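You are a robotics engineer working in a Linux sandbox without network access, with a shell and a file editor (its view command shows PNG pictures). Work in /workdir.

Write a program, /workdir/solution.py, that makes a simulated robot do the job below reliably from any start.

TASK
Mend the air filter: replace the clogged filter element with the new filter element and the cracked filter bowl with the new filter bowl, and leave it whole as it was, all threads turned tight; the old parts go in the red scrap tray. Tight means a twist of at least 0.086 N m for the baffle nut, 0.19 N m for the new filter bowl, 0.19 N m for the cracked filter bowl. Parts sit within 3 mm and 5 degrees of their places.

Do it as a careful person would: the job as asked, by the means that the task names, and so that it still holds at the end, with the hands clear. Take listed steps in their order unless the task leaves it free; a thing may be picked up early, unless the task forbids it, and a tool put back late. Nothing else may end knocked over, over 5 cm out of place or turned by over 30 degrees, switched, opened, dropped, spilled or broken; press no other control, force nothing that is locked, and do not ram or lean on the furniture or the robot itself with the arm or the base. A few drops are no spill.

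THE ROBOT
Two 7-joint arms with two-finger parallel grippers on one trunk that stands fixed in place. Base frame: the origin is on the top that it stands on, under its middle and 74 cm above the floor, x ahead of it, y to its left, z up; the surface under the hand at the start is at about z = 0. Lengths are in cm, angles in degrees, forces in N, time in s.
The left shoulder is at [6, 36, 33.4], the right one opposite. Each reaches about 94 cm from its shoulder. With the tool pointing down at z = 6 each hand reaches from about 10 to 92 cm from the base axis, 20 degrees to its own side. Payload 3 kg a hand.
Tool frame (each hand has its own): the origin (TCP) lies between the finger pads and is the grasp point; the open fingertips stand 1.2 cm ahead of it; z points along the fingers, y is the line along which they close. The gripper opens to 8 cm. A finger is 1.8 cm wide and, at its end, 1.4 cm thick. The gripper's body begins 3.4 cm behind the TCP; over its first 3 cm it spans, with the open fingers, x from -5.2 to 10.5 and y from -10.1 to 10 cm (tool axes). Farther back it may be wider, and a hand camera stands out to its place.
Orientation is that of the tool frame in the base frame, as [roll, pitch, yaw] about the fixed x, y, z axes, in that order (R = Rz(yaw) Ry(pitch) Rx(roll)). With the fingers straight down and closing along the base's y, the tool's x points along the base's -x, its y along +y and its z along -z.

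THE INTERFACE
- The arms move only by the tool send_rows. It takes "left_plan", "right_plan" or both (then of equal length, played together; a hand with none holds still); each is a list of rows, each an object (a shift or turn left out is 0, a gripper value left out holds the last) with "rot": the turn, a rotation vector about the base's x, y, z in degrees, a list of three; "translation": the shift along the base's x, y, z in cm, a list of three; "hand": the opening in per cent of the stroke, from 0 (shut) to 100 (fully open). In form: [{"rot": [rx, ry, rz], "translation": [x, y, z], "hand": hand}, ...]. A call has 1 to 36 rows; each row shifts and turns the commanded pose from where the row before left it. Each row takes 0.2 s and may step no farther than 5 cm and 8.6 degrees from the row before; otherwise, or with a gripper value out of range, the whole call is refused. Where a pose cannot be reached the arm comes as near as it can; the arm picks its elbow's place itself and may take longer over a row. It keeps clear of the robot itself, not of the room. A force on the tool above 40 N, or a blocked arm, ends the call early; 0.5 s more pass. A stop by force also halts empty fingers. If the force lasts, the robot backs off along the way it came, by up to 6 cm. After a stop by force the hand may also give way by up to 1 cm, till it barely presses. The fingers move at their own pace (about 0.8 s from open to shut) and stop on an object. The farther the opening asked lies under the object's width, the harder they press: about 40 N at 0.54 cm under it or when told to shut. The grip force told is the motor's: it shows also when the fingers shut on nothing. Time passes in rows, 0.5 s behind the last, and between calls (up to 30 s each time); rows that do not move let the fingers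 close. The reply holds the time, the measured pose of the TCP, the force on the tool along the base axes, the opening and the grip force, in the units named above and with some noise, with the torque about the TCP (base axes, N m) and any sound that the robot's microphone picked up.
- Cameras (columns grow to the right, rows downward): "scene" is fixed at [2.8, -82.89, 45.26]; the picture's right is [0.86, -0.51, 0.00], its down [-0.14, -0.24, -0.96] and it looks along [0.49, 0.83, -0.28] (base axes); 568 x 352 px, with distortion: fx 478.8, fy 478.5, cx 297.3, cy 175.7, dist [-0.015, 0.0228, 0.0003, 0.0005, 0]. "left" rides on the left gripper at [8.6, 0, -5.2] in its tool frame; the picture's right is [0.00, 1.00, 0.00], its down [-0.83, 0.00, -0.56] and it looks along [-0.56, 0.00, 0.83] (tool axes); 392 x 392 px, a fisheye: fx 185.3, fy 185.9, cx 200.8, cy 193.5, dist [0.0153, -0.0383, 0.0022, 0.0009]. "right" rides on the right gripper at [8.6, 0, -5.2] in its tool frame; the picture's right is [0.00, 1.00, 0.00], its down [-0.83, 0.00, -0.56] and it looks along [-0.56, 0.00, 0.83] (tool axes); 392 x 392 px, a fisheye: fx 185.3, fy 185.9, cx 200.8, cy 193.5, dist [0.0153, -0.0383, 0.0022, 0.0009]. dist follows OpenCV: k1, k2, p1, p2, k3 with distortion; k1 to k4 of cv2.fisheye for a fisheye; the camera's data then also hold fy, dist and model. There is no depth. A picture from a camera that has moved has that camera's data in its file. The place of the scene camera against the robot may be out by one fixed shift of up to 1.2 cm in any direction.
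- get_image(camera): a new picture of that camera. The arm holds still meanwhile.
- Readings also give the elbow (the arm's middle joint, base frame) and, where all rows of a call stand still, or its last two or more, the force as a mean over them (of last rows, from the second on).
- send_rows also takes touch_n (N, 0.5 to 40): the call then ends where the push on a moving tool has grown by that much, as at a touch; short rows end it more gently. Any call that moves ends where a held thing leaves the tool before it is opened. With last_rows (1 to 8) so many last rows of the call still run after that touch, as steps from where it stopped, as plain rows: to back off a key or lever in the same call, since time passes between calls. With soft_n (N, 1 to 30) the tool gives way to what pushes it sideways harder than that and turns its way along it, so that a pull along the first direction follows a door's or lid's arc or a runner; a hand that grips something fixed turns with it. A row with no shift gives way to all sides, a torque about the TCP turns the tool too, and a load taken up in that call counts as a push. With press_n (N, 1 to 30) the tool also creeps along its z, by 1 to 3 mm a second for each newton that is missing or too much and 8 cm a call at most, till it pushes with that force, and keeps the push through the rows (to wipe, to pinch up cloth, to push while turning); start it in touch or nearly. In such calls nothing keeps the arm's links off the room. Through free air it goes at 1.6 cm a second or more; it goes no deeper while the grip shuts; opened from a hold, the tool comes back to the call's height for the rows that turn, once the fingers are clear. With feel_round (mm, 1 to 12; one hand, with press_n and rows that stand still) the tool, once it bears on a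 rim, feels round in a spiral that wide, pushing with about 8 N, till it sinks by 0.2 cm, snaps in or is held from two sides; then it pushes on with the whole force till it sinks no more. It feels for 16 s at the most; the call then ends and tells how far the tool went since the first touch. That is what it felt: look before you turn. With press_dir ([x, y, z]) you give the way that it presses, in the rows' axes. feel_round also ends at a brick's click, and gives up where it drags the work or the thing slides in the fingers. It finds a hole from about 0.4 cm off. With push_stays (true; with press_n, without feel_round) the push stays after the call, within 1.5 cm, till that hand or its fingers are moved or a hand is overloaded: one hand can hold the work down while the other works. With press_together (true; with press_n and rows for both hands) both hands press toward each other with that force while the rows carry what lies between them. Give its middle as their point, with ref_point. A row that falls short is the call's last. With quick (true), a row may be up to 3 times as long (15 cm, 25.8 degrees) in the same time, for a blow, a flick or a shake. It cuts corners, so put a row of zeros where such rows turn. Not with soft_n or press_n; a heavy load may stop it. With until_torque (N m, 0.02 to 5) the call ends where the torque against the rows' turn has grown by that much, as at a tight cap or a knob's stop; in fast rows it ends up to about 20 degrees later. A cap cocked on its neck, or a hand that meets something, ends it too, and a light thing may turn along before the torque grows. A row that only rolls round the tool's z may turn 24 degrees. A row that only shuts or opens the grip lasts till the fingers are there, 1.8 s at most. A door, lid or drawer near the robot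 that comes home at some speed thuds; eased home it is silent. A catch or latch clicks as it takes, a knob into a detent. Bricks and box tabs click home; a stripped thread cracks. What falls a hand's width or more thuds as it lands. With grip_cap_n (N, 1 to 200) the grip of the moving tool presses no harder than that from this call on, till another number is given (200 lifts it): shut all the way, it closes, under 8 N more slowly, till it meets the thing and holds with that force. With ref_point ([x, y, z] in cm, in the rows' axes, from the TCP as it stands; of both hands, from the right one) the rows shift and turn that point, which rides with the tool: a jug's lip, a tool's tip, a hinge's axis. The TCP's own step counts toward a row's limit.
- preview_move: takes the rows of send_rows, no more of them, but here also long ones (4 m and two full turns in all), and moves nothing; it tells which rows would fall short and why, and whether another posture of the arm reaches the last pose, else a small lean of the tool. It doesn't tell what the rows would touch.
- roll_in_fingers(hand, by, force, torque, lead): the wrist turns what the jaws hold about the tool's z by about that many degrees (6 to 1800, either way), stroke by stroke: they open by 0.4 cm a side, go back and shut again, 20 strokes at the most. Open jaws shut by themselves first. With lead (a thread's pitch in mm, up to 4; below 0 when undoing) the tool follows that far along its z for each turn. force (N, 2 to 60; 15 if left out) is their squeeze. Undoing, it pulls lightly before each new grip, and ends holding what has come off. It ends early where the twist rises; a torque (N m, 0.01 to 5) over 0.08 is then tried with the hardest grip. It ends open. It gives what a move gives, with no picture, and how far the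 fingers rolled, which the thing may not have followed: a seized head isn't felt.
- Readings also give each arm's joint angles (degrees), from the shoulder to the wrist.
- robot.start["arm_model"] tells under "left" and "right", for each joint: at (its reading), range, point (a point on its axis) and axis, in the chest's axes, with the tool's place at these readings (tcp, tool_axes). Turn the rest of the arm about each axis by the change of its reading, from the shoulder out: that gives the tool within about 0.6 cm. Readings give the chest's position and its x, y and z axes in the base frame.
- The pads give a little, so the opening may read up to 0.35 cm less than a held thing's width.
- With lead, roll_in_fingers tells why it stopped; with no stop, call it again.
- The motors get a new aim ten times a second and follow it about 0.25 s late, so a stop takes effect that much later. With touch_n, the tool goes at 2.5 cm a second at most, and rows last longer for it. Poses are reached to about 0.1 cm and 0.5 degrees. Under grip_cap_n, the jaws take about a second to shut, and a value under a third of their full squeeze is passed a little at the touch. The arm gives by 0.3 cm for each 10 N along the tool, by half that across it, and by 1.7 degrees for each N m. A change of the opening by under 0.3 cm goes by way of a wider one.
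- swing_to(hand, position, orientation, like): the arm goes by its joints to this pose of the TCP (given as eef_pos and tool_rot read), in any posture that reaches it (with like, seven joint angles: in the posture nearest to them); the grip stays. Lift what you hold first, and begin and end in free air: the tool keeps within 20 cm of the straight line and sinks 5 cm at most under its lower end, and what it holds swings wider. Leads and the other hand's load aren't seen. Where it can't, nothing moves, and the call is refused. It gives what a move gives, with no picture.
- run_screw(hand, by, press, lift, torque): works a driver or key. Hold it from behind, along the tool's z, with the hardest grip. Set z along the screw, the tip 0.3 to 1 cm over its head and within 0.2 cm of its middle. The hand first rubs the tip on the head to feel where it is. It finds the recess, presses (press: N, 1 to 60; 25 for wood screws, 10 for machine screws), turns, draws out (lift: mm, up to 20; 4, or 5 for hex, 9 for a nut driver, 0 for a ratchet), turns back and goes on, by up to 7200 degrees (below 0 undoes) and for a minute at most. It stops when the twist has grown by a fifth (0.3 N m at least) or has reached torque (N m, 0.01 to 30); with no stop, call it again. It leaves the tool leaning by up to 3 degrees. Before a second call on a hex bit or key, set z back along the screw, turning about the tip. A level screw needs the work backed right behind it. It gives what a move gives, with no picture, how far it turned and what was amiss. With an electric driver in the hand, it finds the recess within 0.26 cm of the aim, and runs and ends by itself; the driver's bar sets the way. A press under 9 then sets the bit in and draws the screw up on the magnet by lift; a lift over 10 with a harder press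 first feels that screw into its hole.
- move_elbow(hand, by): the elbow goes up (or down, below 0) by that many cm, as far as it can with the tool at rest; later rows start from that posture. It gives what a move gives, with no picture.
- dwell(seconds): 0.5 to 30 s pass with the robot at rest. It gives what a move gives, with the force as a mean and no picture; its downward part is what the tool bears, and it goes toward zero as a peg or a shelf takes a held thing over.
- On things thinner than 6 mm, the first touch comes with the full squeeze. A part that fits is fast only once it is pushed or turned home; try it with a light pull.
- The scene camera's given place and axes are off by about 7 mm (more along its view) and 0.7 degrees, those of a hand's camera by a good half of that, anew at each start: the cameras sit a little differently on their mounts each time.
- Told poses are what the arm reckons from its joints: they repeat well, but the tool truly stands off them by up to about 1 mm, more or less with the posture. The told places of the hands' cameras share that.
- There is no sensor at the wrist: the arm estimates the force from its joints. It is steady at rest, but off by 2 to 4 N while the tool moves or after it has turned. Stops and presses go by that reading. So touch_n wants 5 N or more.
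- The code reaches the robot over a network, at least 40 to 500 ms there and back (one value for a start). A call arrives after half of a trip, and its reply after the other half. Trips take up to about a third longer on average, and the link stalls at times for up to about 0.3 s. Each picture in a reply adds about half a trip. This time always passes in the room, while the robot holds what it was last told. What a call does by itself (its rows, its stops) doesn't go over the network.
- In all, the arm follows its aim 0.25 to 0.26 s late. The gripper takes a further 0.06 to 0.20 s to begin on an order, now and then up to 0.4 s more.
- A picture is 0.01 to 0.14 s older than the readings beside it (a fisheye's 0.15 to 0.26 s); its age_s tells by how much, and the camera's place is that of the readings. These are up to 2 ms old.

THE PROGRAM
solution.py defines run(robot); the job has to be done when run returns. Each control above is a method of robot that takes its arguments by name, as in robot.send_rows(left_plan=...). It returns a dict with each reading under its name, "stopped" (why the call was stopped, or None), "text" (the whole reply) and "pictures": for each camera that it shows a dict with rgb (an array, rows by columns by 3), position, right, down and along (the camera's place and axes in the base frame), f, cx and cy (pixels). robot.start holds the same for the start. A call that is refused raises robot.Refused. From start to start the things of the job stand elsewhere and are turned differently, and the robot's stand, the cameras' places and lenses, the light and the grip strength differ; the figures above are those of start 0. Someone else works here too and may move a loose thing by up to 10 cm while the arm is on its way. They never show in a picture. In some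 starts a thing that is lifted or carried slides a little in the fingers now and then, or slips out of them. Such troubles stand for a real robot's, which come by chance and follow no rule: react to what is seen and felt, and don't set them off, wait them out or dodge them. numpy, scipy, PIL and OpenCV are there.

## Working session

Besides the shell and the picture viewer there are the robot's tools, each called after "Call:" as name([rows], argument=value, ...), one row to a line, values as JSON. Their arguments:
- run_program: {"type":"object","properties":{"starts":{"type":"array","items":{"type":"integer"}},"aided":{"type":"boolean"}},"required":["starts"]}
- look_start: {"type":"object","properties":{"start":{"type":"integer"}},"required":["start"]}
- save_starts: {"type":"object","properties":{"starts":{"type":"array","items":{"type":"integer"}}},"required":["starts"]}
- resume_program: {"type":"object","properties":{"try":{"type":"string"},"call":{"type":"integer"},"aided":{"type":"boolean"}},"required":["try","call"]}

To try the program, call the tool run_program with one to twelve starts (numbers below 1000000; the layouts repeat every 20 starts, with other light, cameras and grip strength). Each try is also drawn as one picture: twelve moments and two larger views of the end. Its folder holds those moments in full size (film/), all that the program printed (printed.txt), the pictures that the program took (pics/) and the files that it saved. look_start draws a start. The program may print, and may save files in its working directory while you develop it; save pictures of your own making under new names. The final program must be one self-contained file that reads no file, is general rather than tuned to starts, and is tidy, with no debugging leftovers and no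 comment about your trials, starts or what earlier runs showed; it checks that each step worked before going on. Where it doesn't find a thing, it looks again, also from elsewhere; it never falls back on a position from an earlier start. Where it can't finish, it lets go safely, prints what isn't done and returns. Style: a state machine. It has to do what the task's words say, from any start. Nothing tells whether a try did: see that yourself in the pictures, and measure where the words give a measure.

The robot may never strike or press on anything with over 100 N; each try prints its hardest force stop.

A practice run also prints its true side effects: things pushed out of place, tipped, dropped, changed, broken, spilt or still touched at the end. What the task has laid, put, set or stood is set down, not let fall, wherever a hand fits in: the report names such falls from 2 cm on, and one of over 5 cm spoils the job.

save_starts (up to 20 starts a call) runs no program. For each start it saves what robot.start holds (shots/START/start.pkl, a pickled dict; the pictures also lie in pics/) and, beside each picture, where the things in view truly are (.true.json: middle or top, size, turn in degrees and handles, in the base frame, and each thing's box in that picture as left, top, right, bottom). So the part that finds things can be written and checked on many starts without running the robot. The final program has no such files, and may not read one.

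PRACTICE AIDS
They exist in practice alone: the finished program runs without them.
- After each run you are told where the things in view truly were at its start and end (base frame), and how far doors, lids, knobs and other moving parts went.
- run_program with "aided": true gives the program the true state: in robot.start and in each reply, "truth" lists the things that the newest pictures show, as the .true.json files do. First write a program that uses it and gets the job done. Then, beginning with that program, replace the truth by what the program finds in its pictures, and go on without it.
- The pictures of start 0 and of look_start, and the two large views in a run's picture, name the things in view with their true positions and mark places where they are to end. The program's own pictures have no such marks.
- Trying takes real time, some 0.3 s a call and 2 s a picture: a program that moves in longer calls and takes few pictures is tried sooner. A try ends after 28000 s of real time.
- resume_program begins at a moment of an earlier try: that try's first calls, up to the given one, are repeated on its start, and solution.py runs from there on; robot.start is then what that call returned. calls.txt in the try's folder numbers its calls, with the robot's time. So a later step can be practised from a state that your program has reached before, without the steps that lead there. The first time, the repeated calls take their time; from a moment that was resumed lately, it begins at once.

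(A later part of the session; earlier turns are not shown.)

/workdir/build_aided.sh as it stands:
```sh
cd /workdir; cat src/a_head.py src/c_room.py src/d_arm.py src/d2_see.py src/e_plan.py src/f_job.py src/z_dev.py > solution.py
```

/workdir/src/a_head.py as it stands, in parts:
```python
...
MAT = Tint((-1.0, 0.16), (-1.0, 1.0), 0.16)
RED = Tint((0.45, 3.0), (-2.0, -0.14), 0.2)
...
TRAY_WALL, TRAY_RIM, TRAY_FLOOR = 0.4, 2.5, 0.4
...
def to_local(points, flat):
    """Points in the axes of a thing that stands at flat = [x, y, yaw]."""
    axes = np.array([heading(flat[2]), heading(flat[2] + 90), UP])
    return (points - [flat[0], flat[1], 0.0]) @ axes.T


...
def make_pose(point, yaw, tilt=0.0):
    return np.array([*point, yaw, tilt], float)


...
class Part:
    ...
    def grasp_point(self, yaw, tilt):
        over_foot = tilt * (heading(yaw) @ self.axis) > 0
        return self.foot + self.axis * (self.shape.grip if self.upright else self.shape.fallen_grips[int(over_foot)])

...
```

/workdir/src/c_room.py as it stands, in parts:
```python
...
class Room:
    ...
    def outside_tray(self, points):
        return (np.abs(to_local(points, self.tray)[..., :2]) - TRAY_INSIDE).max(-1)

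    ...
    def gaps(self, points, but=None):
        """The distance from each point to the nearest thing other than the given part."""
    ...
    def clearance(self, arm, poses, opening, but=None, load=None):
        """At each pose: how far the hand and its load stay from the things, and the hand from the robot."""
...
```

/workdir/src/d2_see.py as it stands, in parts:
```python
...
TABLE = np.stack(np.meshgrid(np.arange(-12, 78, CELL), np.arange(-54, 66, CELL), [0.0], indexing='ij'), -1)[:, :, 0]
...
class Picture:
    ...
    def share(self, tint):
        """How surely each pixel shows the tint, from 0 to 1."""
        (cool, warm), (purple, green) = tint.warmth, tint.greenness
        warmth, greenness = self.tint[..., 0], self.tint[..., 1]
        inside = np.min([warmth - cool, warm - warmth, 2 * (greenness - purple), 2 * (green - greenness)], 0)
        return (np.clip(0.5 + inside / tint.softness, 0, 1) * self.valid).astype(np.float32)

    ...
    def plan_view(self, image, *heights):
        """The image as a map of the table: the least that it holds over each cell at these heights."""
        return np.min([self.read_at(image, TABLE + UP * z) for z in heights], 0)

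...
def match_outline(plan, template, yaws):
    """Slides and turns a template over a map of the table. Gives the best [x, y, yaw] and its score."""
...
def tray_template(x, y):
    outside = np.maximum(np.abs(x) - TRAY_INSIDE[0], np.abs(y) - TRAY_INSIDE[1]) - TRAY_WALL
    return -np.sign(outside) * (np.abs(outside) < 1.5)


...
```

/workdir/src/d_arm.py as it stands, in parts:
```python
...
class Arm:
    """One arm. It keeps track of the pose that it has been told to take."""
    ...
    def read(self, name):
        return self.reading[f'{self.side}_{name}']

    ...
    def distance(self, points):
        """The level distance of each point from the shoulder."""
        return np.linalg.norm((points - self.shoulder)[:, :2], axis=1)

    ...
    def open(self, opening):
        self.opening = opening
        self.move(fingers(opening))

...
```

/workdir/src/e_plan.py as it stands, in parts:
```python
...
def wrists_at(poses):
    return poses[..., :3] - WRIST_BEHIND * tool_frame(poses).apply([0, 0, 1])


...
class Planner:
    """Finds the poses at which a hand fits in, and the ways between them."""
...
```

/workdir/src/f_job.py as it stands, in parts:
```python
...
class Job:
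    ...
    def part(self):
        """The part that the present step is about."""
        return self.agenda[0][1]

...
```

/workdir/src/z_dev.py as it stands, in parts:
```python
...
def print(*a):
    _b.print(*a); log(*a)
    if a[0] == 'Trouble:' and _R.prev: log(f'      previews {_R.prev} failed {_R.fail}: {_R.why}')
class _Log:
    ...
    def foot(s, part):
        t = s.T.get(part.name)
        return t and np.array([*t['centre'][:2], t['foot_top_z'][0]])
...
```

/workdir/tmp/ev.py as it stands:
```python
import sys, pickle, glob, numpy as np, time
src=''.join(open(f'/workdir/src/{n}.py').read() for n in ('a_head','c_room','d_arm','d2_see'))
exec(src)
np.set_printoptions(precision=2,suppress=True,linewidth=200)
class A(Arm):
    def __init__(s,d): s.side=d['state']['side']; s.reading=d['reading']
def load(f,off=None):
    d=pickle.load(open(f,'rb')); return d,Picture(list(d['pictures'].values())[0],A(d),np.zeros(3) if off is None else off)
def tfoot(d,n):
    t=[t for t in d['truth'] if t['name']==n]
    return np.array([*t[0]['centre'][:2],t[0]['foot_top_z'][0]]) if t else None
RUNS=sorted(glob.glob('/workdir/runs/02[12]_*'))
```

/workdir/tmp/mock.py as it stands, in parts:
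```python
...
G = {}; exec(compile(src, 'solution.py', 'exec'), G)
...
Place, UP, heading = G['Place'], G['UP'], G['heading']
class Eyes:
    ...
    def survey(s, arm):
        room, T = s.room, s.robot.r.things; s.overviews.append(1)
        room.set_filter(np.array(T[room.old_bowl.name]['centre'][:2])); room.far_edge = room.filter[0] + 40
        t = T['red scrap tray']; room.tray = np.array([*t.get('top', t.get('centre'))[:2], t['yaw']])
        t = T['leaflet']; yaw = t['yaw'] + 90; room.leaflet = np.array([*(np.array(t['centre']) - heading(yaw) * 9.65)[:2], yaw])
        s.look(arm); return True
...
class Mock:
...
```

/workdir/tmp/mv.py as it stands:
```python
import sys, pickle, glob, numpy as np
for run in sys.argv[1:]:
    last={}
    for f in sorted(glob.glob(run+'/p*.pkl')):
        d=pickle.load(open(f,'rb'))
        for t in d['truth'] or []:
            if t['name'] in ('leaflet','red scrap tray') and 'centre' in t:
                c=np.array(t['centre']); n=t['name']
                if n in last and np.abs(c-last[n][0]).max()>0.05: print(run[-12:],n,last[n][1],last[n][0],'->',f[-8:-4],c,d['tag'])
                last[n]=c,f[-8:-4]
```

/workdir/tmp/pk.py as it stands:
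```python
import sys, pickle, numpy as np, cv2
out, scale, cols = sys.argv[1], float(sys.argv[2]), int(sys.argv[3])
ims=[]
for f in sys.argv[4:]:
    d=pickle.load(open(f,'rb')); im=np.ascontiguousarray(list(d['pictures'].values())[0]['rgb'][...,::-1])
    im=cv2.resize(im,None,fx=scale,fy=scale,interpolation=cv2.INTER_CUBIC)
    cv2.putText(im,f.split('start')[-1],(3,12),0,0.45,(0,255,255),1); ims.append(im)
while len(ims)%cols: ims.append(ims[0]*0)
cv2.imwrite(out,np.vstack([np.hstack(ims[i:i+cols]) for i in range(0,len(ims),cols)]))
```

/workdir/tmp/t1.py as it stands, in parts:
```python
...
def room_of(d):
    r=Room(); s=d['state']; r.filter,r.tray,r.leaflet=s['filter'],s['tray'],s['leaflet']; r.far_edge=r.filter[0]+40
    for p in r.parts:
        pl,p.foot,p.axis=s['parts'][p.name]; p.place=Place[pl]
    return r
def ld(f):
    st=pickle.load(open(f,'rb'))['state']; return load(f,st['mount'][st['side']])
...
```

```bash
cd /workdir && grep -n "" runs/032_start234/log.txt | sed -n '128,260p' | cut -c1-170; python3 - <<'EOF'
import pickle,glob
for f in sorted(glob.glob('/workdir/runs/032_start234/p*.pkl')):
    d=pickle.load(open(f,'rb')); T={t['name']:t for t in d['truth']}
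    print(f[-8:-4],d['state']['side'],T.get('new filter element',{}).get('centre'),d['state']['tray'])
EOF
```

```text
128:== scrap cracked filter bowl cpu 13
129: 113  242.7 r n21 [30.03, 0.01, 40.01] yaw -0 tilt -0 F [-2.9, 1.4, -0.7] Tz 0.19 w 3.78 0.0   
130: 114  247.3 r n19 [29.96, -41.97, 74.93] yaw 0 tilt 0 F [-3.0, 1.3, -1.7] Tz 0.05 w 3.78 0.1   
131: 115  253.1 r n0 [29.99, -41.99, 75.02] yaw 0 tilt 0 F [-4.1, 3.2, -1.9] Tz 0.15 w 3.78 0.0   
132: 116  255.3 l n0 [29.98, 41.99, 75.03] yaw 0 tilt 0 F [-1.3, -0.1, -0.8] Tz 0.01 w 8.0 0.1   
133: 117  259.5 l n17 [29.92, 0.01, 39.97] yaw -0 tilt 0 F [-1.0, 1.4, 0.5] Tz -0.18 w 8.0 0.0   
134: 120  265.0 l n20 [36.05, -20.02, 12.79] yaw -90 tilt -0 F [-0.6, 1.2, -0.3] Tz 0.55 w 7.0 0.1   
135: 121 PIC p015 look  [36.0, -20.0, 4.3] tilt 0 z [0.0, 8.6]
136:      -> look False [ 0.4  -0.42  0.  ] 
137: 122  266.5 l n1 [36.39, -20.42, 12.78] yaw -90 tilt -0 F [0.0, 2.1, -0.5] Tz 0.45 w 7.0 0.1   
138: 123  270.1 l n15 [36.45, -20.41, 5.73] yaw -90 tilt -0 F [1.5, -1.5, 1.2] Tz -0.2 w 7.0 0.1 {'touch_n': 8.0}  
139: 124 PIC p016 is_between_fingers  [36.0, -20.0, 4.3] tilt 0 z [0.0, 8.6]
140:      -> is_between_fingers True [ 0.4  -0.42  0.  ] 
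141: 125  272.6 l n2 [36.45, -20.4, 5.75] yaw -90 tilt -0 F [1.5, -1.2, 1.5] Tz -0.17 w 4.41 19.6 {'grip_cap_n': 22}  
142: 126  274.4 l n6 [36.42, -20.36, 8.72] yaw -90 tilt -0 F [-0.9, 0.8, -1.8] Tz 0.0 w 4.41 19.8 {'touch_n': 12.0}  
143: 127  275.1 l n1 [36.42, -20.35, 12.73] yaw -90 tilt -0 F [-1.4, 1.6, -0.8] Tz -0.05 w 4.41 19.6   
144: 129  277.2 l n6 [18.29, -22.22, 10.12] yaw -90 tilt 0 F [-0.4, 0.7, -1.2] Tz 0.07 w 4.41 19.5   
145:#SLID p017 cracked filter bowl [ 0.44  0.01 -0.03] 0
146: 130 PIC p017 look  [18.3, -21.8, 8.7] tilt 0 z [4.4, 13.0] INHAND [ 0.44  0.01 -0.03]
147:      -> look True  
148:#OFF p017 clogged filter element [ 4.62 -2.5   0.  ]
149: 132  279.9 l n6 [15.61, -16.99, 10.11] yaw -60 tilt 0 F [-2.2, 1.2, -1.8] Tz -0.12 w 4.41 19.4   
150:#SLID p018 cracked filter bowl [ 0.47  0.01 -0.04] 0
151: 133 PIC p018 look  [15.4, -16.6, 8.7] tilt 0 z [4.4, 13.0] INHAND [ 0.47  0.01 -0.04]
152:      -> look False  
153:#OFF p018 clogged filter element [ 4.62 -2.5   0.  ]
154: 134  282.1 l n6 [15.67, -17.0, 9.31] yaw -60 tilt 0 F [1.1, -0.8, -0.1] Tz 0.07 w 4.41 19.6 {'touch_n': 8.0} STOP stopped in row 4 (left hand): the force on the tool
155:#SLID p019 cracked filter bowl [ 0.46  0.05 -0.04] 0
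156: 135 PIC p019 height_above  [15.5, -16.6, 7.9] tilt 0 z [3.6, 12.2] INHAND [ 0.46  0.05 -0.04]
157:      -> height_above None  
158:Trouble: something is in the way of the cracked filter bowl
159:== recover cracked filter bowl cpu 17
160: 136  284.1 l n6 [15.66, -17.0, 12.28] yaw -60 tilt 0 F [0.5, 0.0, -1.1] Tz -0.24 w 4.41 19.0 {'touch_n': 12.0}  
161: 137  284.9 l n1 [15.59, -16.96, 12.95] yaw -60 tilt 0 F [0.3, -0.5, -0.6] Tz -0.12 w 4.41 19.3   
162:#SLID p020 cracked filter bowl [ 0.43  0.01 -0.  ] 0
163: 138 PIC p020 look  [15.4, -16.6, 11.5] tilt 0 z [7.2, 15.8] INHAND [ 0.43  0.01 -0.  ]
164:      -> look False  
165:#OFF p020 clogged filter element [ 4.72 -2.5   0.  ]
166:== scrap cracked filter bowl cpu 17
167: 140  288.3 l n9 [15.64, -19.62, 10.14] yaw -120 tilt 0 F [0.7, 1.2, 0.9] Tz 0.01 w 4.41 19.4   
168:#SLID p021 cracked filter bowl [ 0.46 -0.07 -0.01] 0
169: 141 PIC p021 look  [15.8, -19.2, 8.7] tilt 0 z [4.4, 13.0] INHAND [ 0.46 -0.07 -0.01]
170:      -> look False  
171:#OFF p021 clogged filter element [ 4.72 -2.5   0.  ]
172: 142  290.8 l n6 [15.59, -19.64, 7.33] yaw -120 tilt 0 F [0.6, -0.1, -0.4] Tz 0.0 w 4.41 19.1 {'touch_n': 8.0}  
173: 143  293.2 l n9 [15.59, -19.62, 6.11] yaw -120 tilt 0 F [-1.1, -1.0, 1.3] Tz 0.09 w 4.41 19.1 {'touch_n': 8.0}  
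174: 144  294.7 l n1 [15.58, -19.59, 6.01] yaw -120 tilt 0 F [-0.7, -1.3, -0.3] Tz 0.04 w 5.61 0.0   
175: 145  295.7 l n2 [15.63, -19.62, 13.04] yaw -120 tilt 0 F [-0.1, -1.9, -1.8] Tz 0.05 w 5.61 0.0   
176: 146 PIC p022 look  [15.7, -19.2, 4.7] tilt 0 z [0.4, 9.0]
177:      -> look False [ 0.11 -0.55  0.  ] 
178:#OFF p022 clogged filter element [ 4.72 -2.5   0.  ]
179:== scrap cracked filter bowl cpu 19
180:== seat new filter element cpu 19
181:== fetch new filter element cpu 19
182: 148  302.1 l n23 [30.0, -0.02, 39.98] yaw 0 tilt 0 F [-1.7, -2.3, -0.4] Tz -0.59 w 5.61 0.1   
183: 149  306.6 l n19 [29.98, 42.02, 74.95] yaw -0 tilt 0 F [-2.4, -3.6, -0.1] Tz -0.44 w 5.61 0.1   
184: 150  309.3 l n0 [30.02, 42.0, 74.99] yaw 0 tilt 0 F [-1.6, -3.3, -1.7] Tz -0.55 w 5.61 0.0   
185: 151  311.6 r n0 [30.0, -42.03, 75.02] yaw 0 tilt 0 F [-3.7, 2.1, -3.3] Tz 0.16 w 3.78 0.0   
186: 152  315.6 r n17 [29.92, 0.03, 39.98] yaw -0 tilt 0 F [-3.0, 0.2, -2.9] Tz 0.07 w 3.78 0.0   
187:      previews 27 failed 25: right hand would fall short: row 7, 8, 9 (row 7: the arm would meet the robot's body; short by 13.1 cm and 0.0 degrees; another posture o
188: 180  327.1 r n36 [30.0, -0.02, 14.05] yaw -164 tilt 13 F [2.5, -1.7, -1.6] Tz 0.14 w 5.18 0.0   
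189: 181  331.1 r n15 [0.84, 10.65, 11.55] yaw -135 tilt 15 F [-0.9, 0.4, -0.8] Tz 0.15 w 5.18 0.1   
190: 182 PIC p023 look  [1.5, 10.1, 1.6] tilt 0 z [0.0, 3.2]
191:      -> look False [-0.04  0.03  0.  ] 
192:#OFF p023 clogged filter element [ 4.72 -2.5   0.  ]
193: 183  332.5 r n1 [1.47, 10.14, 11.49] yaw -135 tilt 15 F [-1.2, -1.8, 0.7] Tz 0.01 w 5.18 0.0   
194: 184  336.9 r n19 [1.47, 10.17, 2.35] yaw -135 tilt 15 F [0.4, 0.6, 0.4] Tz 0.13 w 5.18 0.0 {'touch_n': 8.0}  
195: 185 PIC p024 is_between_fingers  [7.7, 8.8, 1.6] tilt 0 z [0.0, 3.2]
196:      -> is_between_fingers False [-6.24  1.33  0.  ] 
197: 186  338.4 r n3 [1.43, 10.11, 11.51] yaw -135 tilt 15 F [-0.2, -0.2, -2.5] Tz 0.15 w 5.18 0.1   
198: 187 PIC p025 look  [7.7, 8.8, 1.6] tilt 0 z [0.0, 3.2]
199:      -> look True [-0.09  0.06  0.  ] 
200:#OFF p025 clogged filter element [ 4.72 -2.5   0.  ]
201: 189  347.2 r n36 [27.31, 1.04, 39.99] yaw 22 tilt 1 F [-3.7, 2.7, -1.6] Tz 0.21 w 5.18 0.2   
202: 190  348.4 r n3 [30.05, 0.02, 40.02] yaw 0 tilt -0 F [-2.6, 3.6, -2.9] Tz 0.2 w 5.18 0.1   
203: 191  353.0 r n19 [29.92, -41.99, 74.94] yaw 0 tilt 0 F [-2.3, 2.0, -2.4] Tz 0.14 w 5.18 0.0   
204: 192  358.8 r n0 [29.98, -41.97, 75.02] yaw -0 tilt -0 F [-4.4, 2.6, -2.8] Tz 0.16 w 5.18 0.1   
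205: 193  361.1 l n0 [30.07, 41.95, 74.98] yaw 0 tilt 0 F [-0.7, -2.2, -0.8] Tz -0.68 w 5.61 0.2   
206: 194  365.1 l n17 [29.93, -0.02, 39.97] yaw -0 tilt -0 F [-1.3, -1.9, -0.2] Tz -0.62 w 5.61 0.1   
207:Trouble: the new filter element is out of reach
208:== recover new filter bowl cpu 22
209: 195  366.1 l n1 [29.96, 0.01, 40.01] yaw -0 tilt -0 F [-1.7, -2.2, 0.4] Tz -0.73 w 5.61 0.0   
210: 196 PIC p026 look  [18.1, -2.0, 4.3] tilt 0 z [0.0, 8.6]
211:      -> look True [ 0.14 -0.14  0.  ] 
212:#OFF p026 cracked filter bowl [ 2.16 -2.86  0.  ]
213:== make_way new filter bowl cpu 22
214: 198  368.6 l n2 [29.97, 0.01, 40.01] yaw -0 tilt -0 F [-1.5, -2.4, -0.1] Tz -0.72 w 5.61 0.1   
215: 199  372.9 l n19 [29.96, 42.08, 75.01] yaw -0 tilt 0 F [-1.1, -2.4, -0.4] Tz -0.66 w 5.61 0.1   
216: 200  375.2 l n0 [29.96, 42.03, 74.98] yaw 0 tilt -0 F [-1.4, -2.3, -1.4] Tz -0.63 w 5.61 0.0   
217: 201  377.6 r n0 [30.03, -41.98, 75.01] yaw 0 tilt 0 F [0.1, 2.1, -3.5] Tz 0.2 w 5.18 0.1   
218: 202  381.6 r n17 [29.89, -0.03, 40.03] yaw -0 tilt -0 F [-3.6, 2.3, -2.6] Tz 0.08 w 5.18 0.0   
219: 205  388.1 r n26 [18.15, -2.15, 12.76] yaw 135 tilt -0 F [0.7, 0.1, -1.1] Tz 0.05 w 6.98 0.2   
220: 206 PIC p027 look  [18.1, -2.0, 4.3] tilt 0 z [0.0, 8.6]
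221:      -> look False [0.18 0.11 0.  ] 
222:#OFF p027 cracked filter bowl [ 2.16 -2.86  0.  ]
223: 207  389.7 r n1 [18.28, -1.85, 12.78] yaw 135 tilt -0 F [1.9, 0.3, -1.9] Tz 0.04 w 6.98 0.0   
224: 208  393.2 r n15 [18.32, -1.9, 5.74] yaw 135 tilt -0 F [-0.2, 1.5, 1.9] Tz 0.09 w 6.98 0.0 {'touch_n': 8.0}  
225: 209 PIC p028 is_between_fingers  [18.1, -2.0, 4.3] tilt 0 z [0.0, 8.6]
226:      -> is_between_fingers True [0.18 0.11 0.  ] 
227: 210  395.7 r n2 [18.32, -1.91, 5.73] yaw 135 tilt -0 F [-0.1, 0.7, 2.6] Tz 0.03 w 4.4 18.8 {'grip_cap_n': 22}  
228: 211  397.5 r n6 [18.29, -1.93, 8.79] yaw 135 tilt -0 F [-0.9, -0.4, -3.3] Tz -0.09 w 4.37 23.4 {'touch_n': 12.0}  
229: 212  398.2 r n1 [18.27, -1.88, 12.77] yaw 135 tilt -0 F [0.9, 0.2, -3.4] Tz -0.07 w 4.37 22.5   
230: 214  400.7 r n8 [35.98, -20.11, 9.69] yaw 90 tilt -0 F [-2.7, 0.3, -3.1] Tz 0.01 w 4.37 22.6   
231:#SLID p029 new filter bowl [ 0.03 -0.03  1.26] 0
232: 215 PIC p029 look  [36.0, -20.1, 7.0] tilt 0 z [2.7, 11.3] INHAND [ 0.03 -0.03  1.26]
233:      -> look False  
234:#OFF p029 cracked filter bowl [ 2.16 -2.86  0.  ]
235: 216  403.4 r n6 [36.02, -20.02, 6.98] yaw 90 tilt -0 F [0.9, 0.4, 0.5] Tz -0.1 w 4.37 23.1 {'touch_n': 8.0} STOP stopped in row 6 (right hand): the force on the tool
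236:#SLID p030 new filter bowl [0.03 0.01 1.25] 0
237: 217 PIC p030 height_above  [36.0, -20.0, 4.3] tilt 0 z [0.0, 8.6] INHAND [0.03 0.01 1.25]
238:      -> height_above -0.04  
239: 218  404.9 r n1 [36.03, -20.02, 6.97] yaw 90 tilt -0 F [0.6, -0.2, 0.1] Tz -0.12 w 6.97 0.0   
240: 219  406.6 r n2 [36.15, -20.06, 13.97] yaw 90 tilt -0 F [-1.2, 0.5, 0.3] Tz -0.05 w 6.97 0.1   
241: 220 PIC p031 look  [36.0, -20.0, 4.3] tilt 0 z [0.0, 8.6]
242:      -> look False [ 0.14 -0.01  0.  ] 
243:#OFF p031 cracked filter bowl [ 2.16 -2.86  0.  ]
244:== seat new filter element cpu 25
245:== fetch new filter element cpu 25
246:Trouble: the new filter element is out of reach
247:== recover new filter element cpu 26
248: 221  409.2 r n1 [36.01, -20.07, 13.97] yaw 90 tilt -0 F [-0.2, 0.7, 0.0] Tz -0.03 w 6.97 0.0   
249: 222 PIC p032 look  [7.7, 8.8, 1.6] tilt 0 z [0.0, 3.2]
250:      -> look False [-0.09  0.06  0.  ] 
251:#OFF p032 cracked filter bowl [ 2.16 -2.86  0.  ]
252:== seat new filter element cpu 26
253:== fetch new filter element cpu 26
254:Trouble: the new filter element is out of reach
255:== recover new filter element cpu 26
256: 223  410.8 r n1 [36.02, -20.07, 13.97] yaw 90 tilt -0 F [-0.5, 0.5, 0.3] Tz -0.02 w 6.97 0.0   
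257: 224 PIC p033 look  [7.7, 8.8, 1.6] tilt 0 z [0.0, 3.2]
258:      -> look False [-0.09  0.06  0.  ] 
259:#OFF p033 cracked filter bowl [ 2.16 -2.86  0.  ]
260:== seat new filter element cpu 27
p001 right [1.5, 10.1, 1.6] None
p002 right [1.5, 10.1, 1.6] [ 17.1 -20.4  87. ]
p003 right [1.5, 10.1, 1.6] [ 17.1 -20.4  87. ]
p004 right [1.5, 10.1, 1.6] [ 17.1 -20.4  87. ]
p005 right [1.5, 10.1, 1.6] [ 17.1 -20.4  87. ]
p006 right [1.5, 10.1, 1.6] [ 17.1 -20.4  87. ]
p007 right [1.5, 10.1, 1.6] [ 17.1 -20.4  87. ]
p008 right [1.5, 10.1, 1.6] [ 17.1 -20.4  87. ]
p009 right [1.5, 10.1, 1.6] [ 17.1 -20.4  87. ]
p010 right [1.5, 10.1, 1.6] [ 17.1 -20.4  87. ]
p011 right [1.5, 10.1, 1.6] [ 17.1 -20.4  87. ]
p012 right [1.5, 10.1, 1.6] [ 17.1 -20.4  87. ]
p013 right [1.5, 10.1, 1.6] [ 17.1 -20.4  87. ]
p014 right [1.5, 10.1, 1.6] [ 17.1 -20.4  87. ]
p015 left [1.5, 10.1, 1.6] [ 17.1 -20.4  87. ]
p016 left [1.5, 10.1, 1.6] [ 17.1 -20.4  87. ]
p017 left [1.5, 10.1, 1.6] [ 17.1 -20.4  87. ]
p018 left [1.5, 10.1, 1.6] [ 17.4 -18.3   0. ]
p019 left [1.5, 10.1, 1.6] [ 17.4 -18.3   0. ]
p020 left [1.5, 10.1, 1.6] [ 17.4 -18.3   0. ]
p021 left [1.5, 10.1, 1.6] [ 17.4 -18.3   0. ]
p022 left [1.5, 10.1, 1.6] [ 17.4 -18.3   0. ]
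p023 right [1.5, 10.1, 1.6] [ 17.4 -18.3   0. ]
p024 right [7.7, 8.8, 1.6] [ 17.4 -18.3   0. ]
p025 right [7.7, 8.8, 1.6] [ 17.4 -18.3   0. ]
p026 left [7.7, 8.8, 1.6] [ 17.4 -18.3   0. ]
p027 right [7.7, 8.8, 1.6] [ 16.5 -20.4  87. ]
p028 right [7.7, 8.8, 1.6] [ 16.5 -20.4  87. ]
p029 right [7.7, 8.8, 1.6] [ 16.5 -20.4  87. ]
p030 right [7.7, 8.8, 1.6] [ 16.5 -20.4  87. ]
p031 right [7.7, 8.8, 1.6] [ 16.5 -20.4  87. ]
p032 right [7.7, 8.8, 1.6] [ 16.5 -20.4  87. ]
p033 right [7.7, 8.8, 1.6] [ 16.5 -20.4  87. ]
p034 right [7.7, 8.8, 1.6] [ 16.5 -20.4  87. ]
p035 right [7.7, 8.8, 1.6] [ 16.5 -20.4  87. ]
p036 right [7.7, 8.8, 1.6] [ 16.5 -20.4  87. ]
p037 right [7.7, 8.8, 1.6] [ 16.5 -20.4  87. ]
```

```bash
cd /workdir && python3 tmp/pk.py tmp/v.png 1.3 3 runs/032_start234/p017.pkl runs/032_start234/p025.pkl runs/032_start234/p026.pkl
```

```text
(no output)
```

View /workdir/tmp/v.png

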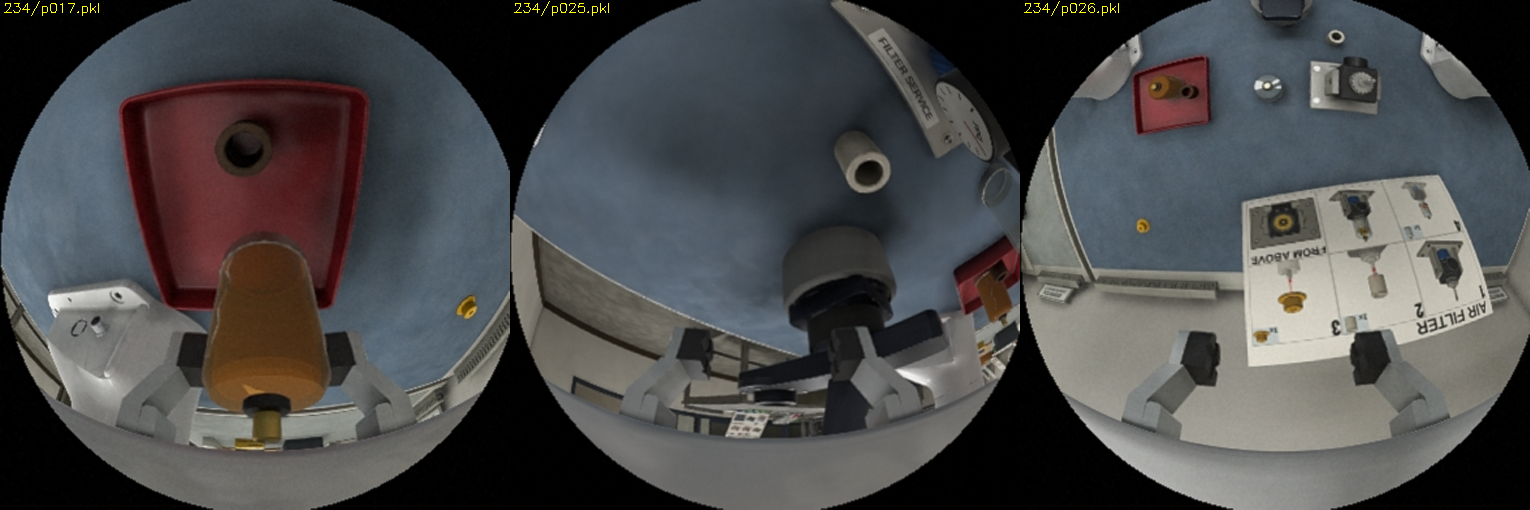

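```bash
cd /workdir && cat > tmp/t9.py <<'EOF'
exec(open('/workdir/tmp/t1.py').read().split("if __name__")[0])
exec(open('/workdir/src/e_plan.py').read())
d=pickle.load(open('runs/032_start234/p033.pkl','rb')); r=room_of(d)
class Rb: start=pickle.load(open('shots/14/start.pkl','rb'))
W,H=Arm(Rb,'right'),Arm(Rb,'left'); P=Planner(r,W); part=r.new_element
print(r.filter,part.foot)
for arm in (W,H):
  for tilt in (-65,-55,-45,-30,-15,0,15,25,35):
    yaws=arm.easy_yaw+np.arange(-180,180,5)
    poses=np.array([make_pose(part.grasp_point(y,tilt),y,tilt) for y in yaws])
    g,o=r.clearance(arm,poses,part.opening,part); reach=arm.distance(wrists_at(poses))
    ok=(g>-0.7)&(o>-2.5)&(reach>28)
    print(arm.side,tilt,[(int(y),round(a,1),round(b,1),round(c)) for y,a,b,c in zip(yaws[ok].tolist(),g[ok].tolist(),o[ok].tolist(),reach[ok].tolist())])
EOF
python3 tmp/t9.py; python3 tmp/mv.py 2>&1 | tail -20
```

```text
[16.99 10.99] [7.61 8.86 0.  ]
right -65 []
right -55 [(120, -0.3, 1.0, 60), (125, 0.4, 0.1, 59), (130, 0.4, -0.8, 59), (135, 0.4, -1.6, 58), (140, 0.4, -2.4, 57), (190, 2.2, -2.2, 45)]
right -45 [(125, -0.2, -0.6, 57), (130, 0.3, -1.4, 57), (135, 0.3, -2.2, 56)]
right -30 [(130, -0.6, -2.3, 53), (255, -0.5, -1.8, 35)]
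right -15 [(-20, -0.7, -1.6, 44), (45, -0.7, -0.9, 49), (225, -0.6, -2.4, 41), (230, -0.3, -2.0, 41), (235, 0.4, -1.6, 40), (240, 0.5, -1.2, 40), (245, -0.1, -0.9, 40)]
right 0 [(-35, -0.7, -2.5, 45), (-20, -0.1, -2.5, 45), (-15, -0.3, -1.7, 45), (-10, -0.4, -1.4, 45), (-5, -0.4, -1.4, 45), (0, -0.4, -1.4, 45), (5, -0.2, -1.4, 45), (10, -0.2, -1.4, 45), (15, -0.2, -0.9, 45), (20, -0.2, -0.9, 45), (25, -0.4, -1.1, 45), (30, -0.4, -2.0, 45), (145, -0.7, -2.5, 45), (230, -0.3, -0.9, 45), (235, -0.0, -0.9, 45), (240, -0.7, -0.9, 45)]
right 15 []
right 25 [(70, -0.1, -2.1, 37)]
right 35 [(-50, -0.2, -2.0, 54), (70, -0.1, -2.5, 34), (75, -0.1, -2.5, 33)]
left -65 []
left -55 [(-170, 2.2, -2.2, 34)]
left -45 [(-175, 2.3, -2.4, 31), (-170, 2.5, -2.4, 32)]
left -30 [(-180, 0.2, -2.3, 29), (-175, 0.3, -1.5, 29), (-170, 0.6, -0.8, 30), (-165, 0.6, -0.6, 31), (-160, 0.3, -1.1, 32), (-155, 0.2, -1.9, 32), (-105, -0.5, -1.8, 37)]
left -15 [(-135, -0.6, -0.4, 31), (-130, -0.3, -0.5, 31), (-125, 0.4, -0.4, 32), (-120, 0.5, -0.4, 32), (-115, -0.1, -0.6, 32), (-20, -0.7, -1.6, 30)]
left 0 []
left 15 [(10, 1.2, -0.5, 28), (15, 1.2, -0.5, 29), (20, 1.1, -0.5, 29), (25, 1.0, -1.1, 30), (30, 0.9, -2.0, 30)]
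left 25 [(0, 1.9, -1.9, 28), (5, 2.1, -1.1, 29), (10, 2.2, -0.5, 30), (15, 2.2, -0.3, 30), (20, 2.1, -0.8, 31), (25, 1.9, -1.6, 31), (30, 1.8, -2.3, 32), (70, -0.1, -2.1, 35)]
left 35 [(5, -0.1, -1.9, 30), (10, -0.1, -1.2, 31), (15, -0.1, -1.2, 32), (20, -0.1, -1.4, 33), (25, -0.1, -1.8, 33), (70, -0.1, -2.5, 38), (75, -0.1, -2.5, 39)]
```

```bash
cd /workdir && python3 - <<'EOF'
import pickle,glob,numpy as np
# real shoves seen in aided runs: a standing part that changes place by >2 cm while not held
out=[]
for run in sorted(glob.glob('/workdir/runs/0[23]*_start*')):
    fs=sorted(glob.glob(run+'/p*.pkl')); last={}
    for f in fs:
        d=pickle.load(open(f,'rb'))
        if not d.get('truth') or 'state' not in d: break
        for t in d['truth']:
            n=t['name']; st=d['state']['parts'].get(n)
            if st is None: continue
            c=np.array(t['centre'])
            if st[0] in('TABLE','TRAY') and st[1] is not None and t['tilt']<5 and n in last and np.linalg.norm(last[n]-c)>2 and np.linalg.norm(st[1][:2]-last[n][:2])<1.5 and abs(last[n][2]-c[2])<0.5:
                out.append((run[-12:],f[-8:-4],n,last[n][:2],c[:2],round(float(np.linalg.norm(last[n]-c)),1),np.round(d['state']['filter']),d['tag']))
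            last[n]=c
for o in out: print(*o)
print(len(glob.glob('/workdir/runs/0[23]*_start*')))
EOF
```

```text
022_start129 p024 cracked filter bowl [ 48.  -21.9] [ 51.4 -31.1] 9.8 [22. 16.] look cracked filter bowl
022_start136 p037 baffle nut [18.1 24. ] [10.4 26.9] 8.2 [12.  6.] between baffle nut
022_start138 p024 cracked filter bowl [ 42.1 -12. ] [ 36.6 -13.4] 5.7 [22. 11.] look cracked filter bowl
022_start138 p025 cracked filter bowl [ 36.6 -13.4] [ 32.4 -14.6] 4.4 [22. 11.] look cracked filter bowl
024_start156 p015 cracked filter bowl [ 38.  -26.1] [ 43.2 -20.7] 7.5 [12.  6.] look cracked filter bowl
026_start180 p020 new filter element [50.5 12. ] [46.1 19.2] 8.4 [32. 16.] is_between_fingers new filter element
026_start182 p022 new filter bowl [17.1 -0.6] [15.1 -7. ] 6.7 [32. 11.] look new filter bowl
026_start195 p020 cracked filter bowl [ 52.1 -18. ] [ 44.7 -20.3] 7.7 [27.  6.] look cracked filter bowl
028_start197 p012 cracked filter bowl [ 46.  -16.1] [ 47.2 -21.2] 5.2 [27. 11.] look cracked filter bowl
028_start199 p021 baffle nut [ 48. -14.] [ 52.2 -22.4] 9.4 [22. 16.] is_between_fingers baffle nut
028_start202 p017 new filter element [26.3  0.2] [18.9  6.8] 9.9 [32. 11.] is_between_fingers new filter element
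028_start205 p028 new filter element [ 47.5 -17.5] [ 53.3 -15.2] 6.2 [32.  6.] is_between_fingers new filter element
029_start217 p026 baffle nut [ 52. -22.] [ 59.9 -21.5] 7.9 [27. 11.] is_between_fingers baffle nut
029_start238 p012 cracked filter bowl [ 42.1 -12.1] [48.7 -9.6] 7.1 [22. 11.] look cracked filter bowl
030_start203 p020 cracked filter bowl [ 46.1 -32. ] [ 55.6 -34. ] 9.7 [27. 11.] look cracked filter bowl
030_start222 p028 baffle nut [ 54.  -32.1] [ 48.  -35.2] 6.8 [32. 11.] is_between_fingers baffle nut
030_start226 p021 clogged filter element [ 31.8 -12.8] [ 29.7 -12. ] 2.2 [32. 16.] look baffle nut
030_start236 p012 cracked filter bowl [ 38.1 -26. ] [ 36.4 -33.7] 7.9 [12.  6.] look cracked filter bowl
032_start234 p024 new filter element [ 1.5 10.1] [7.7 8.8] 6.3 [17. 11.] is_between_fingers new filter element
105
```

```bash
cd /workdir && sh build_aided.sh && cat > tmp/t10.py <<'EOF'
import sys; sys.argv=['x']
exec(open('/workdir/tmp/mock.py').read().split("if __name__")[0])
from multiprocessing import Pool
def count(n):
    rng=np.random.default_rng(n)
    G['_R']=job=G['_Log'](Mock(n)); J=job.job=G['Job'](job); J.eyes.survey(J.arm); r=J.room; P=J.planner
    for p in (r.old_bowl,r.nut,r.old_element): p.place=Place.HAND
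    res=[]
    for part in (r.new_element,r.new_bowl):
        if part is r.new_bowl: r.new_element.place=Place.HAND
        elif True: r.new_bowl.place=Place.HAND   # could make way
        part.place=Place.TABLE
        f0=part.foot.copy(); N=0; ok=np.zeros(5); bad=[]
        while N<60:
            q=f0+heading(rng.uniform(0,360))*rng.uniform(5,10)
            if min(r.gaps(q+UP*.3,part),r.outside_tray(q)-.4,G['robot_gap'](q+UP*1))<part.shape.radius+0.7: continue
            N+=1; part.foot=q; have=np.zeros(5,bool)
            for arm in (J.worker,J.helper):
                for t in (0,-15,15,25,-30,-45,-55,-22,-37,8,35,-62):
                    if have[0]: break
                    yaws=arm.easy_yaw+np.arange(-150,151,5)
                    poses=np.array([G['make_pose'](part.grasp_point(y,t),y,t) for y in yaws])
                    g,o=r.clearance(arm,poses,part.opening,part); reach=arm.distance(G['wrists_at'](poses))
                    base=(o>-1.0)&(reach>30.5)&(reach<72); d=yaws-arm.easy_yaw; std=t in G['TILTS']
                    have|=[(base&(g>.6)&(d%15==0)&(abs(d)<=135)).any()&std,(base&(g>.6)).any()&std,(base&(g>.25)).any()&std,(base&(g>.25)).any(),(base&(g>-.3)).any()]
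            if have[0]: have[:]=True
            ok+=have
            if not have[3]: bad.append(np.round(q[:2]).astype(int).tolist())
        part.foot=f0; res.append((N-ok,bad[:4]))
    return res
with Pool(2) as Pl: R=Pl.map(count,range(20))
for n,r in enumerate(R): print(n,r[0][0],r[1][0],r[0][1],r[1][1])
print(np.sum([[r[0][0],r[1][0]] for r in R],0)/1200)
EOF
time python3 tmp/t10.py
```

```text
0 [0. 0. 0. 0. 0.] [0. 0. 0. 0. 0.] [] []
1 [0. 0. 0. 0. 0.] [0. 0. 0. 0. 0.] [] []
2 [0. 0. 0. 0. 0.] [0. 0. 0. 0. 0.] [] []
3 [0. 0. 0. 0. 0.] [0. 0. 0. 0. 0.] [] []
4 [0. 0. 0. 0. 0.] [0. 0. 0. 0. 0.] [] []
5 [4. 3. 2. 2. 0.] [0. 0. 0. 0. 0.] [[53, -11], [49, -9]] []
6 [0. 0. 0. 0. 0.] [0. 0. 0. 0. 0.] [] []
7 [0. 0. 0. 0. 0.] [0. 0. 0. 0. 0.] [] []
8 [1. 0. 0. 0. 0.] [0. 0. 0. 0. 0.] [] []
9 [0. 0. 0. 0. 0.] [0. 0. 0. 0. 0.] [] []
10 [2. 2. 0. 0. 0.] [1. 1. 1. 0. 0.] [] []
11 [0. 0. 0. 0. 0.] [0. 0. 0. 0. 0.] [] []
12 [0. 0. 0. 0. 0.] [0. 0. 0. 0. 0.] [] []
13 [0. 0. 0. 0. 0.] [0. 0. 0. 0. 0.] [] []
14 [5. 3. 3. 3. 2.] [0. 0. 0. 0. 0.] [[7, 7], [6, 4], [5, 4]] []
15 [0. 0. 0. 0. 0.] [0. 0. 0. 0. 0.] [] []
16 [0. 0. 0. 0. 0.] [0. 0. 0. 0. 0.] [] []
17 [14. 14.  8.  7.  0.] [0. 0. 0. 0. 0.] [[39, 13], [36, 12], [36, 14], [38, 12]] []
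18 [0. 0. 0. 0. 0.] [0. 0. 0. 0. 0.] [] []
19 [0. 0. 0. 0. 0.] [0. 0. 0. 0. 0.] [] []
[[0.02166667 0.01833333 0.01083333 0.01       0.00166667]
 [0.00083333 0.00083333 0.00083333 0.         0.        ]]
real	0m11.824s
user	0m22.187s
sys	0m0.137s
```

```bash
cd /workdir && cat > tmp/t11.py <<'EOF'
exec(open('/workdir/tmp/t1.py').read().split("if __name__")[0])
import glob,sys
from multiprocessing import Pool
def one(f):
    d=pickle.load(open(f,'rb'))
    if not d['tag'].startswith(('look','survey')) or d['state']['tray'] is None: return
    d,p=ld(f)[:2]; known=d['state']['tray']
    plan = p.plan_view(p.share(RED) - p.share(MAT), 0.0, TRAY_RIM)
    tray,score=match_outline(plan,tray_template,np.arange(0.0,180.0,3.0))
    w=tray_template(*np.moveaxis(to_local(TABLE,known)[...,:2],-1,0)); k=(plan*w).sum()/np.abs(w).sum()
    w=tray_template(*np.moveaxis(to_local(TABLE,known+[3,0,0])[...,:2],-1,0)); k3=(plan*w).sum()/np.abs(w).sum()
    return f,score,k,k3,np.linalg.norm((tray-known)[:2]),abs((tray[2]-known[2]+90)%180-90)
fs=sorted(glob.glob('runs/029_*/p*.pkl')+glob.glob('runs/03*/p*.pkl'))
with Pool(2) as P: R=[x for x in P.map(one,fs) if x]
pickle.dump(R,open('tmp/t11.pkl','wb'))
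A_=np.array([r[1:] for r in R]); ok=A_[:,0]>0.62; print(len(R),ok.sum())
print('gain',np.percentile(A_[ok,0]-A_[ok,1],[50,90,99,100]),'gain if 3 cm off',np.percentile(A_[ok,0]-A_[ok,2],[0,1,10,50]))
for r in R:
    if r[1]>0.62 and (r[4]>1.3 or r[5]>10 or r[1]-r[2]>0.25): print(r[0],np.round(r[1:],2))
EOF
time python3 tmp/t11.py
```

```text
623 177
gain [0.05 0.26 0.4  0.45] gain if 3 cm off [0.35 0.36 0.41 0.5 ]
runs/029_start212/p011.pkl [0.75 0.43 0.18 1.08 3.  ]
runs/029_start212/p014.pkl [0.77 0.5  0.17 1.08 3.  ]
runs/029_start212/p015.pkl [0.8  0.5  0.18 1.08 3.  ]
runs/030_start225/p010.pkl [0.89 0.6  0.18 0.95 0.  ]
runs/030_start230/p003.pkl [0.8  0.44 0.33 1.08 0.  ]
runs/030_start232/p010.pkl [0.9  0.65 0.27 0.85 0.  ]
runs/030_start236/p010.pkl [ 0.71  0.34  0.13  1.82 90.  ]
runs/031_start234/p003.pkl [0.79 0.53 0.22 1.08 3.  ]
runs/031_start234/p016.pkl [0.7  0.44 0.11 1.24 3.  ]
runs/031_start236/p010.pkl [ 0.72  0.34  0.13  1.82 90.  ]
runs/031_start236/p011.pkl [ 0.63  0.62  0.26  1.82 90.  ]
runs/031_start256/p011.pkl [0.85 0.4  0.07 1.34 3.  ]
runs/032_start234/p017.pkl [ 0.62  0.43  0.11  2.12 87.  ]
runs/032_start234/p022.pkl [ 0.63  0.54  0.21  1.5  87.  ]
runs/032_start234/p026.pkl [ 0.76  0.32  0.07  2.28 87.  ]
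runs/032_start234/p031.pkl [0.67 0.42 0.3  0.85 3.  ]
runs/032_start234/p032.pkl [0.68 0.42 0.29 0.85 3.  ]
runs/032_start234/p033.pkl [0.68 0.42 0.29 0.85 3.  ]
runs/032_start234/p034.pkl [0.68 0.42 0.29 0.85 3.  ]
runs/032_start234/p035.pkl [0.68 0.42 0.29 0.85 3.  ]
runs/032_start234/p036.pkl [0.68 0.42 0.29 0.85 3.  ]
runs/032_start234/p037.pkl [0.68 0.42 0.29 0.85 3.  ]
runs/032_start236/p012.pkl [ 0.69  0.35  0.12  1.82 90.  ]
real	3m6.632s
user	5m34.021s
sys	0m12.569s
```

```bash
cd /workdir && python3 - <<'EOF'
import pickle,glob,numpy as np
np.set_printoptions(precision=1,suppress=True)
n=0
for run in sorted(glob.glob('/workdir/runs/02[4-9]*_start*')+glob.glob('/workdir/runs/03*_start*')):
    seq=[];T=None
    for f in sorted(glob.glob(run+'/p*.pkl'))[:22]:
        d=pickle.load(open(f,'rb'))
        for t in d.get('truth') or []:
            if t['name']=='red scrap tray' and T is None: T=np.array([*t.get('top',t.get('centre'))[:2],t['yaw']])
        s=d['state']['tray']
        if s is not None and (not seq or (seq[-1][1]!=s).any()): seq.append((f[-8:-4],s))
    if T is None: continue
    n+=1
    errs=[(p,np.array([*(s-T)[:2],(s[2]-T[2]+90)%180-90])) for p,s in seq]
    if any(np.hypot(*e[:2])>1.0 or abs(e[2])>8 for p,e in errs): print(run[-12:],*[f'{p}{e}' for p,e in errs])
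print(n)
EOF
```

```text
029_start224 p002[-1.   0.1  1. ] p003[-0.7 -0.2  1. ] p016[-0.1 -0.2  1. ]
030_start225 p002[-0.2 -1.1  0. ] p011[ 0.1 -0.2  0. ]
031_start256 p002[ 0.4 -1.   2. ] p012[-0.2  0.2 -1. ]
032_start234 p002[ 0.1 -0.4 -3. ] p018[  0.4   1.7 -90. ]
73
```

```bash
cd /workdir && grep -n -A46 "FAKE START_THREAD baffle" runs/032_start260/log.txt | cut -c1-190;  grep -n -A16 "FAKE START_THREAD baffle" runs/032_start236/log.txt | cut -c1-230
```

```text
194:#FAKE START_THREAD baffle nut
195-Trouble: the baffle nut has not taken its thread
196-== recover baffle nut cpu 15
197- 169  342.4 r n6 [32.03, 16.06, 16.45] yaw -0 tilt 0 F [1.1, -0.8, 7.4] Tz -0.12 w 2.09 18.9 {'touch_n': 12.0} STOP stopped in row 3 (right hand): the force on the tool changed by as muc
198-Trouble: the baffle nut is still on its thread
199-== recover baffle nut cpu 15
200- 170  343.9 r n1 [32.03, 16.05, 16.44] yaw -0 tilt 0 F [1.7, 1.4, -0.4] Tz -0.17 w 3.39 0.2   
201- 171  345.3 r n4 [32.11, 16.0, 22.67] yaw 0 tilt 0 F [1.1, 2.3, -0.6] Tz -0.04 w 3.39 0.1   
202- 172 PIC p023 look  [32.0, 16.0, 14.9] tilt 0 z [14.1, 15.7]
203-      -> look False  
204-== unscrew baffle nut cpu 16
205- 173  346.9 r n1 [32.06, 16.05, 22.67] yaw 0 tilt 0 F [-0.2, 2.4, -0.3] Tz 0.03 w 3.39 0.0   
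206- 175  348.1 r n2 [32.07, 16.04, 17.14] yaw 0 tilt 0 F [0.7, 0.9, -0.7] Tz 0.05 w 3.39 0.1   
207- 176  349.2 r n2 [32.07, 16.01, 16.4] yaw 0 tilt 0 F [0.3, 2.4, -0.1] Tz -0.09 w 3.39 0.0 {'touch_n': 8.0}  
208- 177  351.1 r n6 [32.07, 16.04, 15.64] yaw 0 tilt 0 F [-2.1, -1.7, 0.6] Tz 0.15 w 3.39 0.1 {'touch_n': 8.0}  
209- 178  354.7 r n12 [32.05, 16.06, 15.75] yaw -180 tilt -0 F [-2.5, -3.2, -2.8] Tz 0.12 w 2.11 32.2 {'grip_cap_n': 36}  
210- 179  355.8 r n2 [32.07, 16.05, 15.94] yaw -180 tilt -0 F [-2.0, -2.6, -4.8] Tz 0.12 w 2.11 32.4   
211- 180  361.1 r n19 [32.06, 16.06, 15.77] yaw -180 tilt 0 F [-3.3, -1.8, -5.8] Tz 0.19 w 3.18 22.5 {'grip_cap_n': 30}  
212-Trouble: the fingers missed the baffle nut
213-== recover baffle nut cpu 16
214- 181  362.1 r n1 [32.05, 16.06, 15.75] yaw -180 tilt 0 F [-3.1, -2.8, -5.0] Tz 0.24 w 4.38 0.1   
215- 182  363.6 r n4 [32.03, 16.05, 22.79] yaw 180 tilt 0 F [-3.8, -2.6, -4.7] Tz 0.21 w 4.38 0.0   
216- 183 PIC p024 look  [32.0, 16.0, 15.0] tilt 0 z [14.2, 15.8]
217-      -> look False  
218-== unscrew baffle nut cpu 16
219- 184  365.6 r n1 [32.03, 16.07, 22.76] yaw 180 tilt 0 F [-3.4, -2.3, -5.0] Tz 0.24 w 3.37 0.1   
220- 186  368.5 r n10 [32.08, 16.1, 17.34] yaw -0 tilt 0 F [-0.8, -2.1, -0.4] Tz 0.07 w 3.37 0.0   
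221- 187  369.6 r n2 [32.08, 16.1, 16.48] yaw -0 tilt 0 F [-2.1, 0.2, -0.5] Tz 0.03 w 3.37 0.1 {'touch_n': 8.0}  
222- 188  371.4 r n6 [32.12, 16.04, 15.65] yaw -0 tilt 0 F [0.9, 0.0, 0.3] Tz -0.14 w 3.37 0.0 {'touch_n': 8.0}  
223- 189  374.7 r n12 [32.04, 16.02, 15.74] yaw -180 tilt 0 F [-1.3, -2.7, -4.7] Tz 0.06 w 3.16 32.1 {'grip_cap_n': 36}  
224-Trouble: the fingers missed the baffle nut
225-== recover baffle nut cpu 16
226- 190  376.4 r n1 [32.09, 16.07, 15.73] yaw -180 tilt 0 F [-0.6, -1.1, -4.1] Tz 0.01 w 4.37 0.1   
227- 191  377.9 r n4 [32.05, 16.04, 22.87] yaw -180 tilt 0 F [-0.8, -0.5, -5.1] Tz 0.09 w 4.37 0.1   
228- 192 PIC p025 look  [32.0, 16.0, 15.0] tilt 0 z [14.2, 15.8]
229-      -> look False  
230-== unscrew baffle nut cpu 17
231- 193  380.2 r n1 [32.07, 16.04, 22.83] yaw -180 tilt 0 F [-0.9, -1.5, -3.9] Tz 0.1 w 3.3 0.1   
232- 195  383.1 r n10 [32.08, 16.04, 17.41] yaw -0 tilt -0 F [0.4, 0.0, 0.7] Tz -0.08 w 3.3 0.0   
233- 196  384.1 r n2 [32.13, 16.06, 16.46] yaw 0 tilt 0 F [-0.1, 0.0, 0.1] Tz 0.05 w 3.3 0.0 {'touch_n': 8.0}  
234- 197  386.0 r n6 [32.08, 16.09, 15.7] yaw 0 tilt 0 F [-0.6, -0.2, 1.3] Tz 0.16 w 3.3 0.0 {'touch_n': 8.0}  
235- 198  390.1 r n12 [32.13, 16.03, 15.79] yaw 180 tilt -0 F [-1.1, -3.2, -2.5] Tz 0.19 w 2.11 32.6 {'grip_cap_n': 36}  
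236- 199  391.1 r n2 [32.09, 16.07, 16.05] yaw -180 tilt -0 F [-1.4, -0.6, -2.8] Tz 0.16 w 2.11 32.6   
237- 200  392.4 r n3 [32.11, 16.05, 17.41] yaw 180 tilt -0 F [-0.1, 0.2, -2.1] Tz 0.09 w 2.11 31.9 {'touch_n': 12.0}  
238- 201  393.3 r n1 [32.09, 16.06, 17.36] yaw 180 tilt -0 F [-1.2, 0.0, -2.2] Tz 0.13 w 2.11 32.2   
239-== set_aside baffle nut cpu 17
240- 203  397.6 r n17 [45.98, 1.99, 5.67] yaw 90 tilt -0 F [-0.9, -1.7, -0.2] Tz 0.16 w 2.11 32.2   
227:#FAKE START_THREAD baffle nut
228-Trouble: the baffle nut has not taken its thread
229-== recover baffle nut cpu 18
230- 201  390.7 r n6 [11.89, 5.91, 17.95] yaw -0 tilt 0 F [-0.2, 0.7, -0.5] Tz -0.14 w 0.0 0.9 {'touch_n': 12.0} STOP stopped in row 5 (right hand): the held thing left the tool; the commanded pose is now the measured one 
231-Trouble: the baffle nut has left the fingers
232-== recover baffle nut cpu 18
233- 202  391.9 r n3 [11.82, 5.96, 23.11] yaw 0 tilt -0 F [-0.6, -0.3, -2.4] Tz -0.1 w 0.0 0.8   
234- 203 PIC p027 look  [12.0, 6.0, 14.9] tilt 0 z [14.1, 15.7]
235-      -> look False  
236-== search baffle nut cpu 19
237- 204 PIC p028 search  [12.0, 6.0, 14.9] tilt 0 z [14.1, 15.7]
238-      -> find_lost 1 none [0. 0. 1.]
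239- 206  395.3 r n9 [27.02, 0.02, 36.02] yaw 0 tilt -0 F [-0.6, 0.7, -1.2] Tz -0.03 w 0.0 1.1   
240- 207 PIC p029 search  [12.0, 6.0, 14.9] tilt 0 z [14.1, 15.7]
241-      -> find_lost 1 none [0. 0. 1.]
242- 209  397.5 r n6 [31.96, 16.03, 33.99] yaw 0 tilt -0 F [0.6, -0.4, -1.1] Tz 0.03 w 0.0 0.9   
243- 210 PIC p030 search  [12.0, 6.0, 14.9] tilt 0 z [14.1, 15.7]
```

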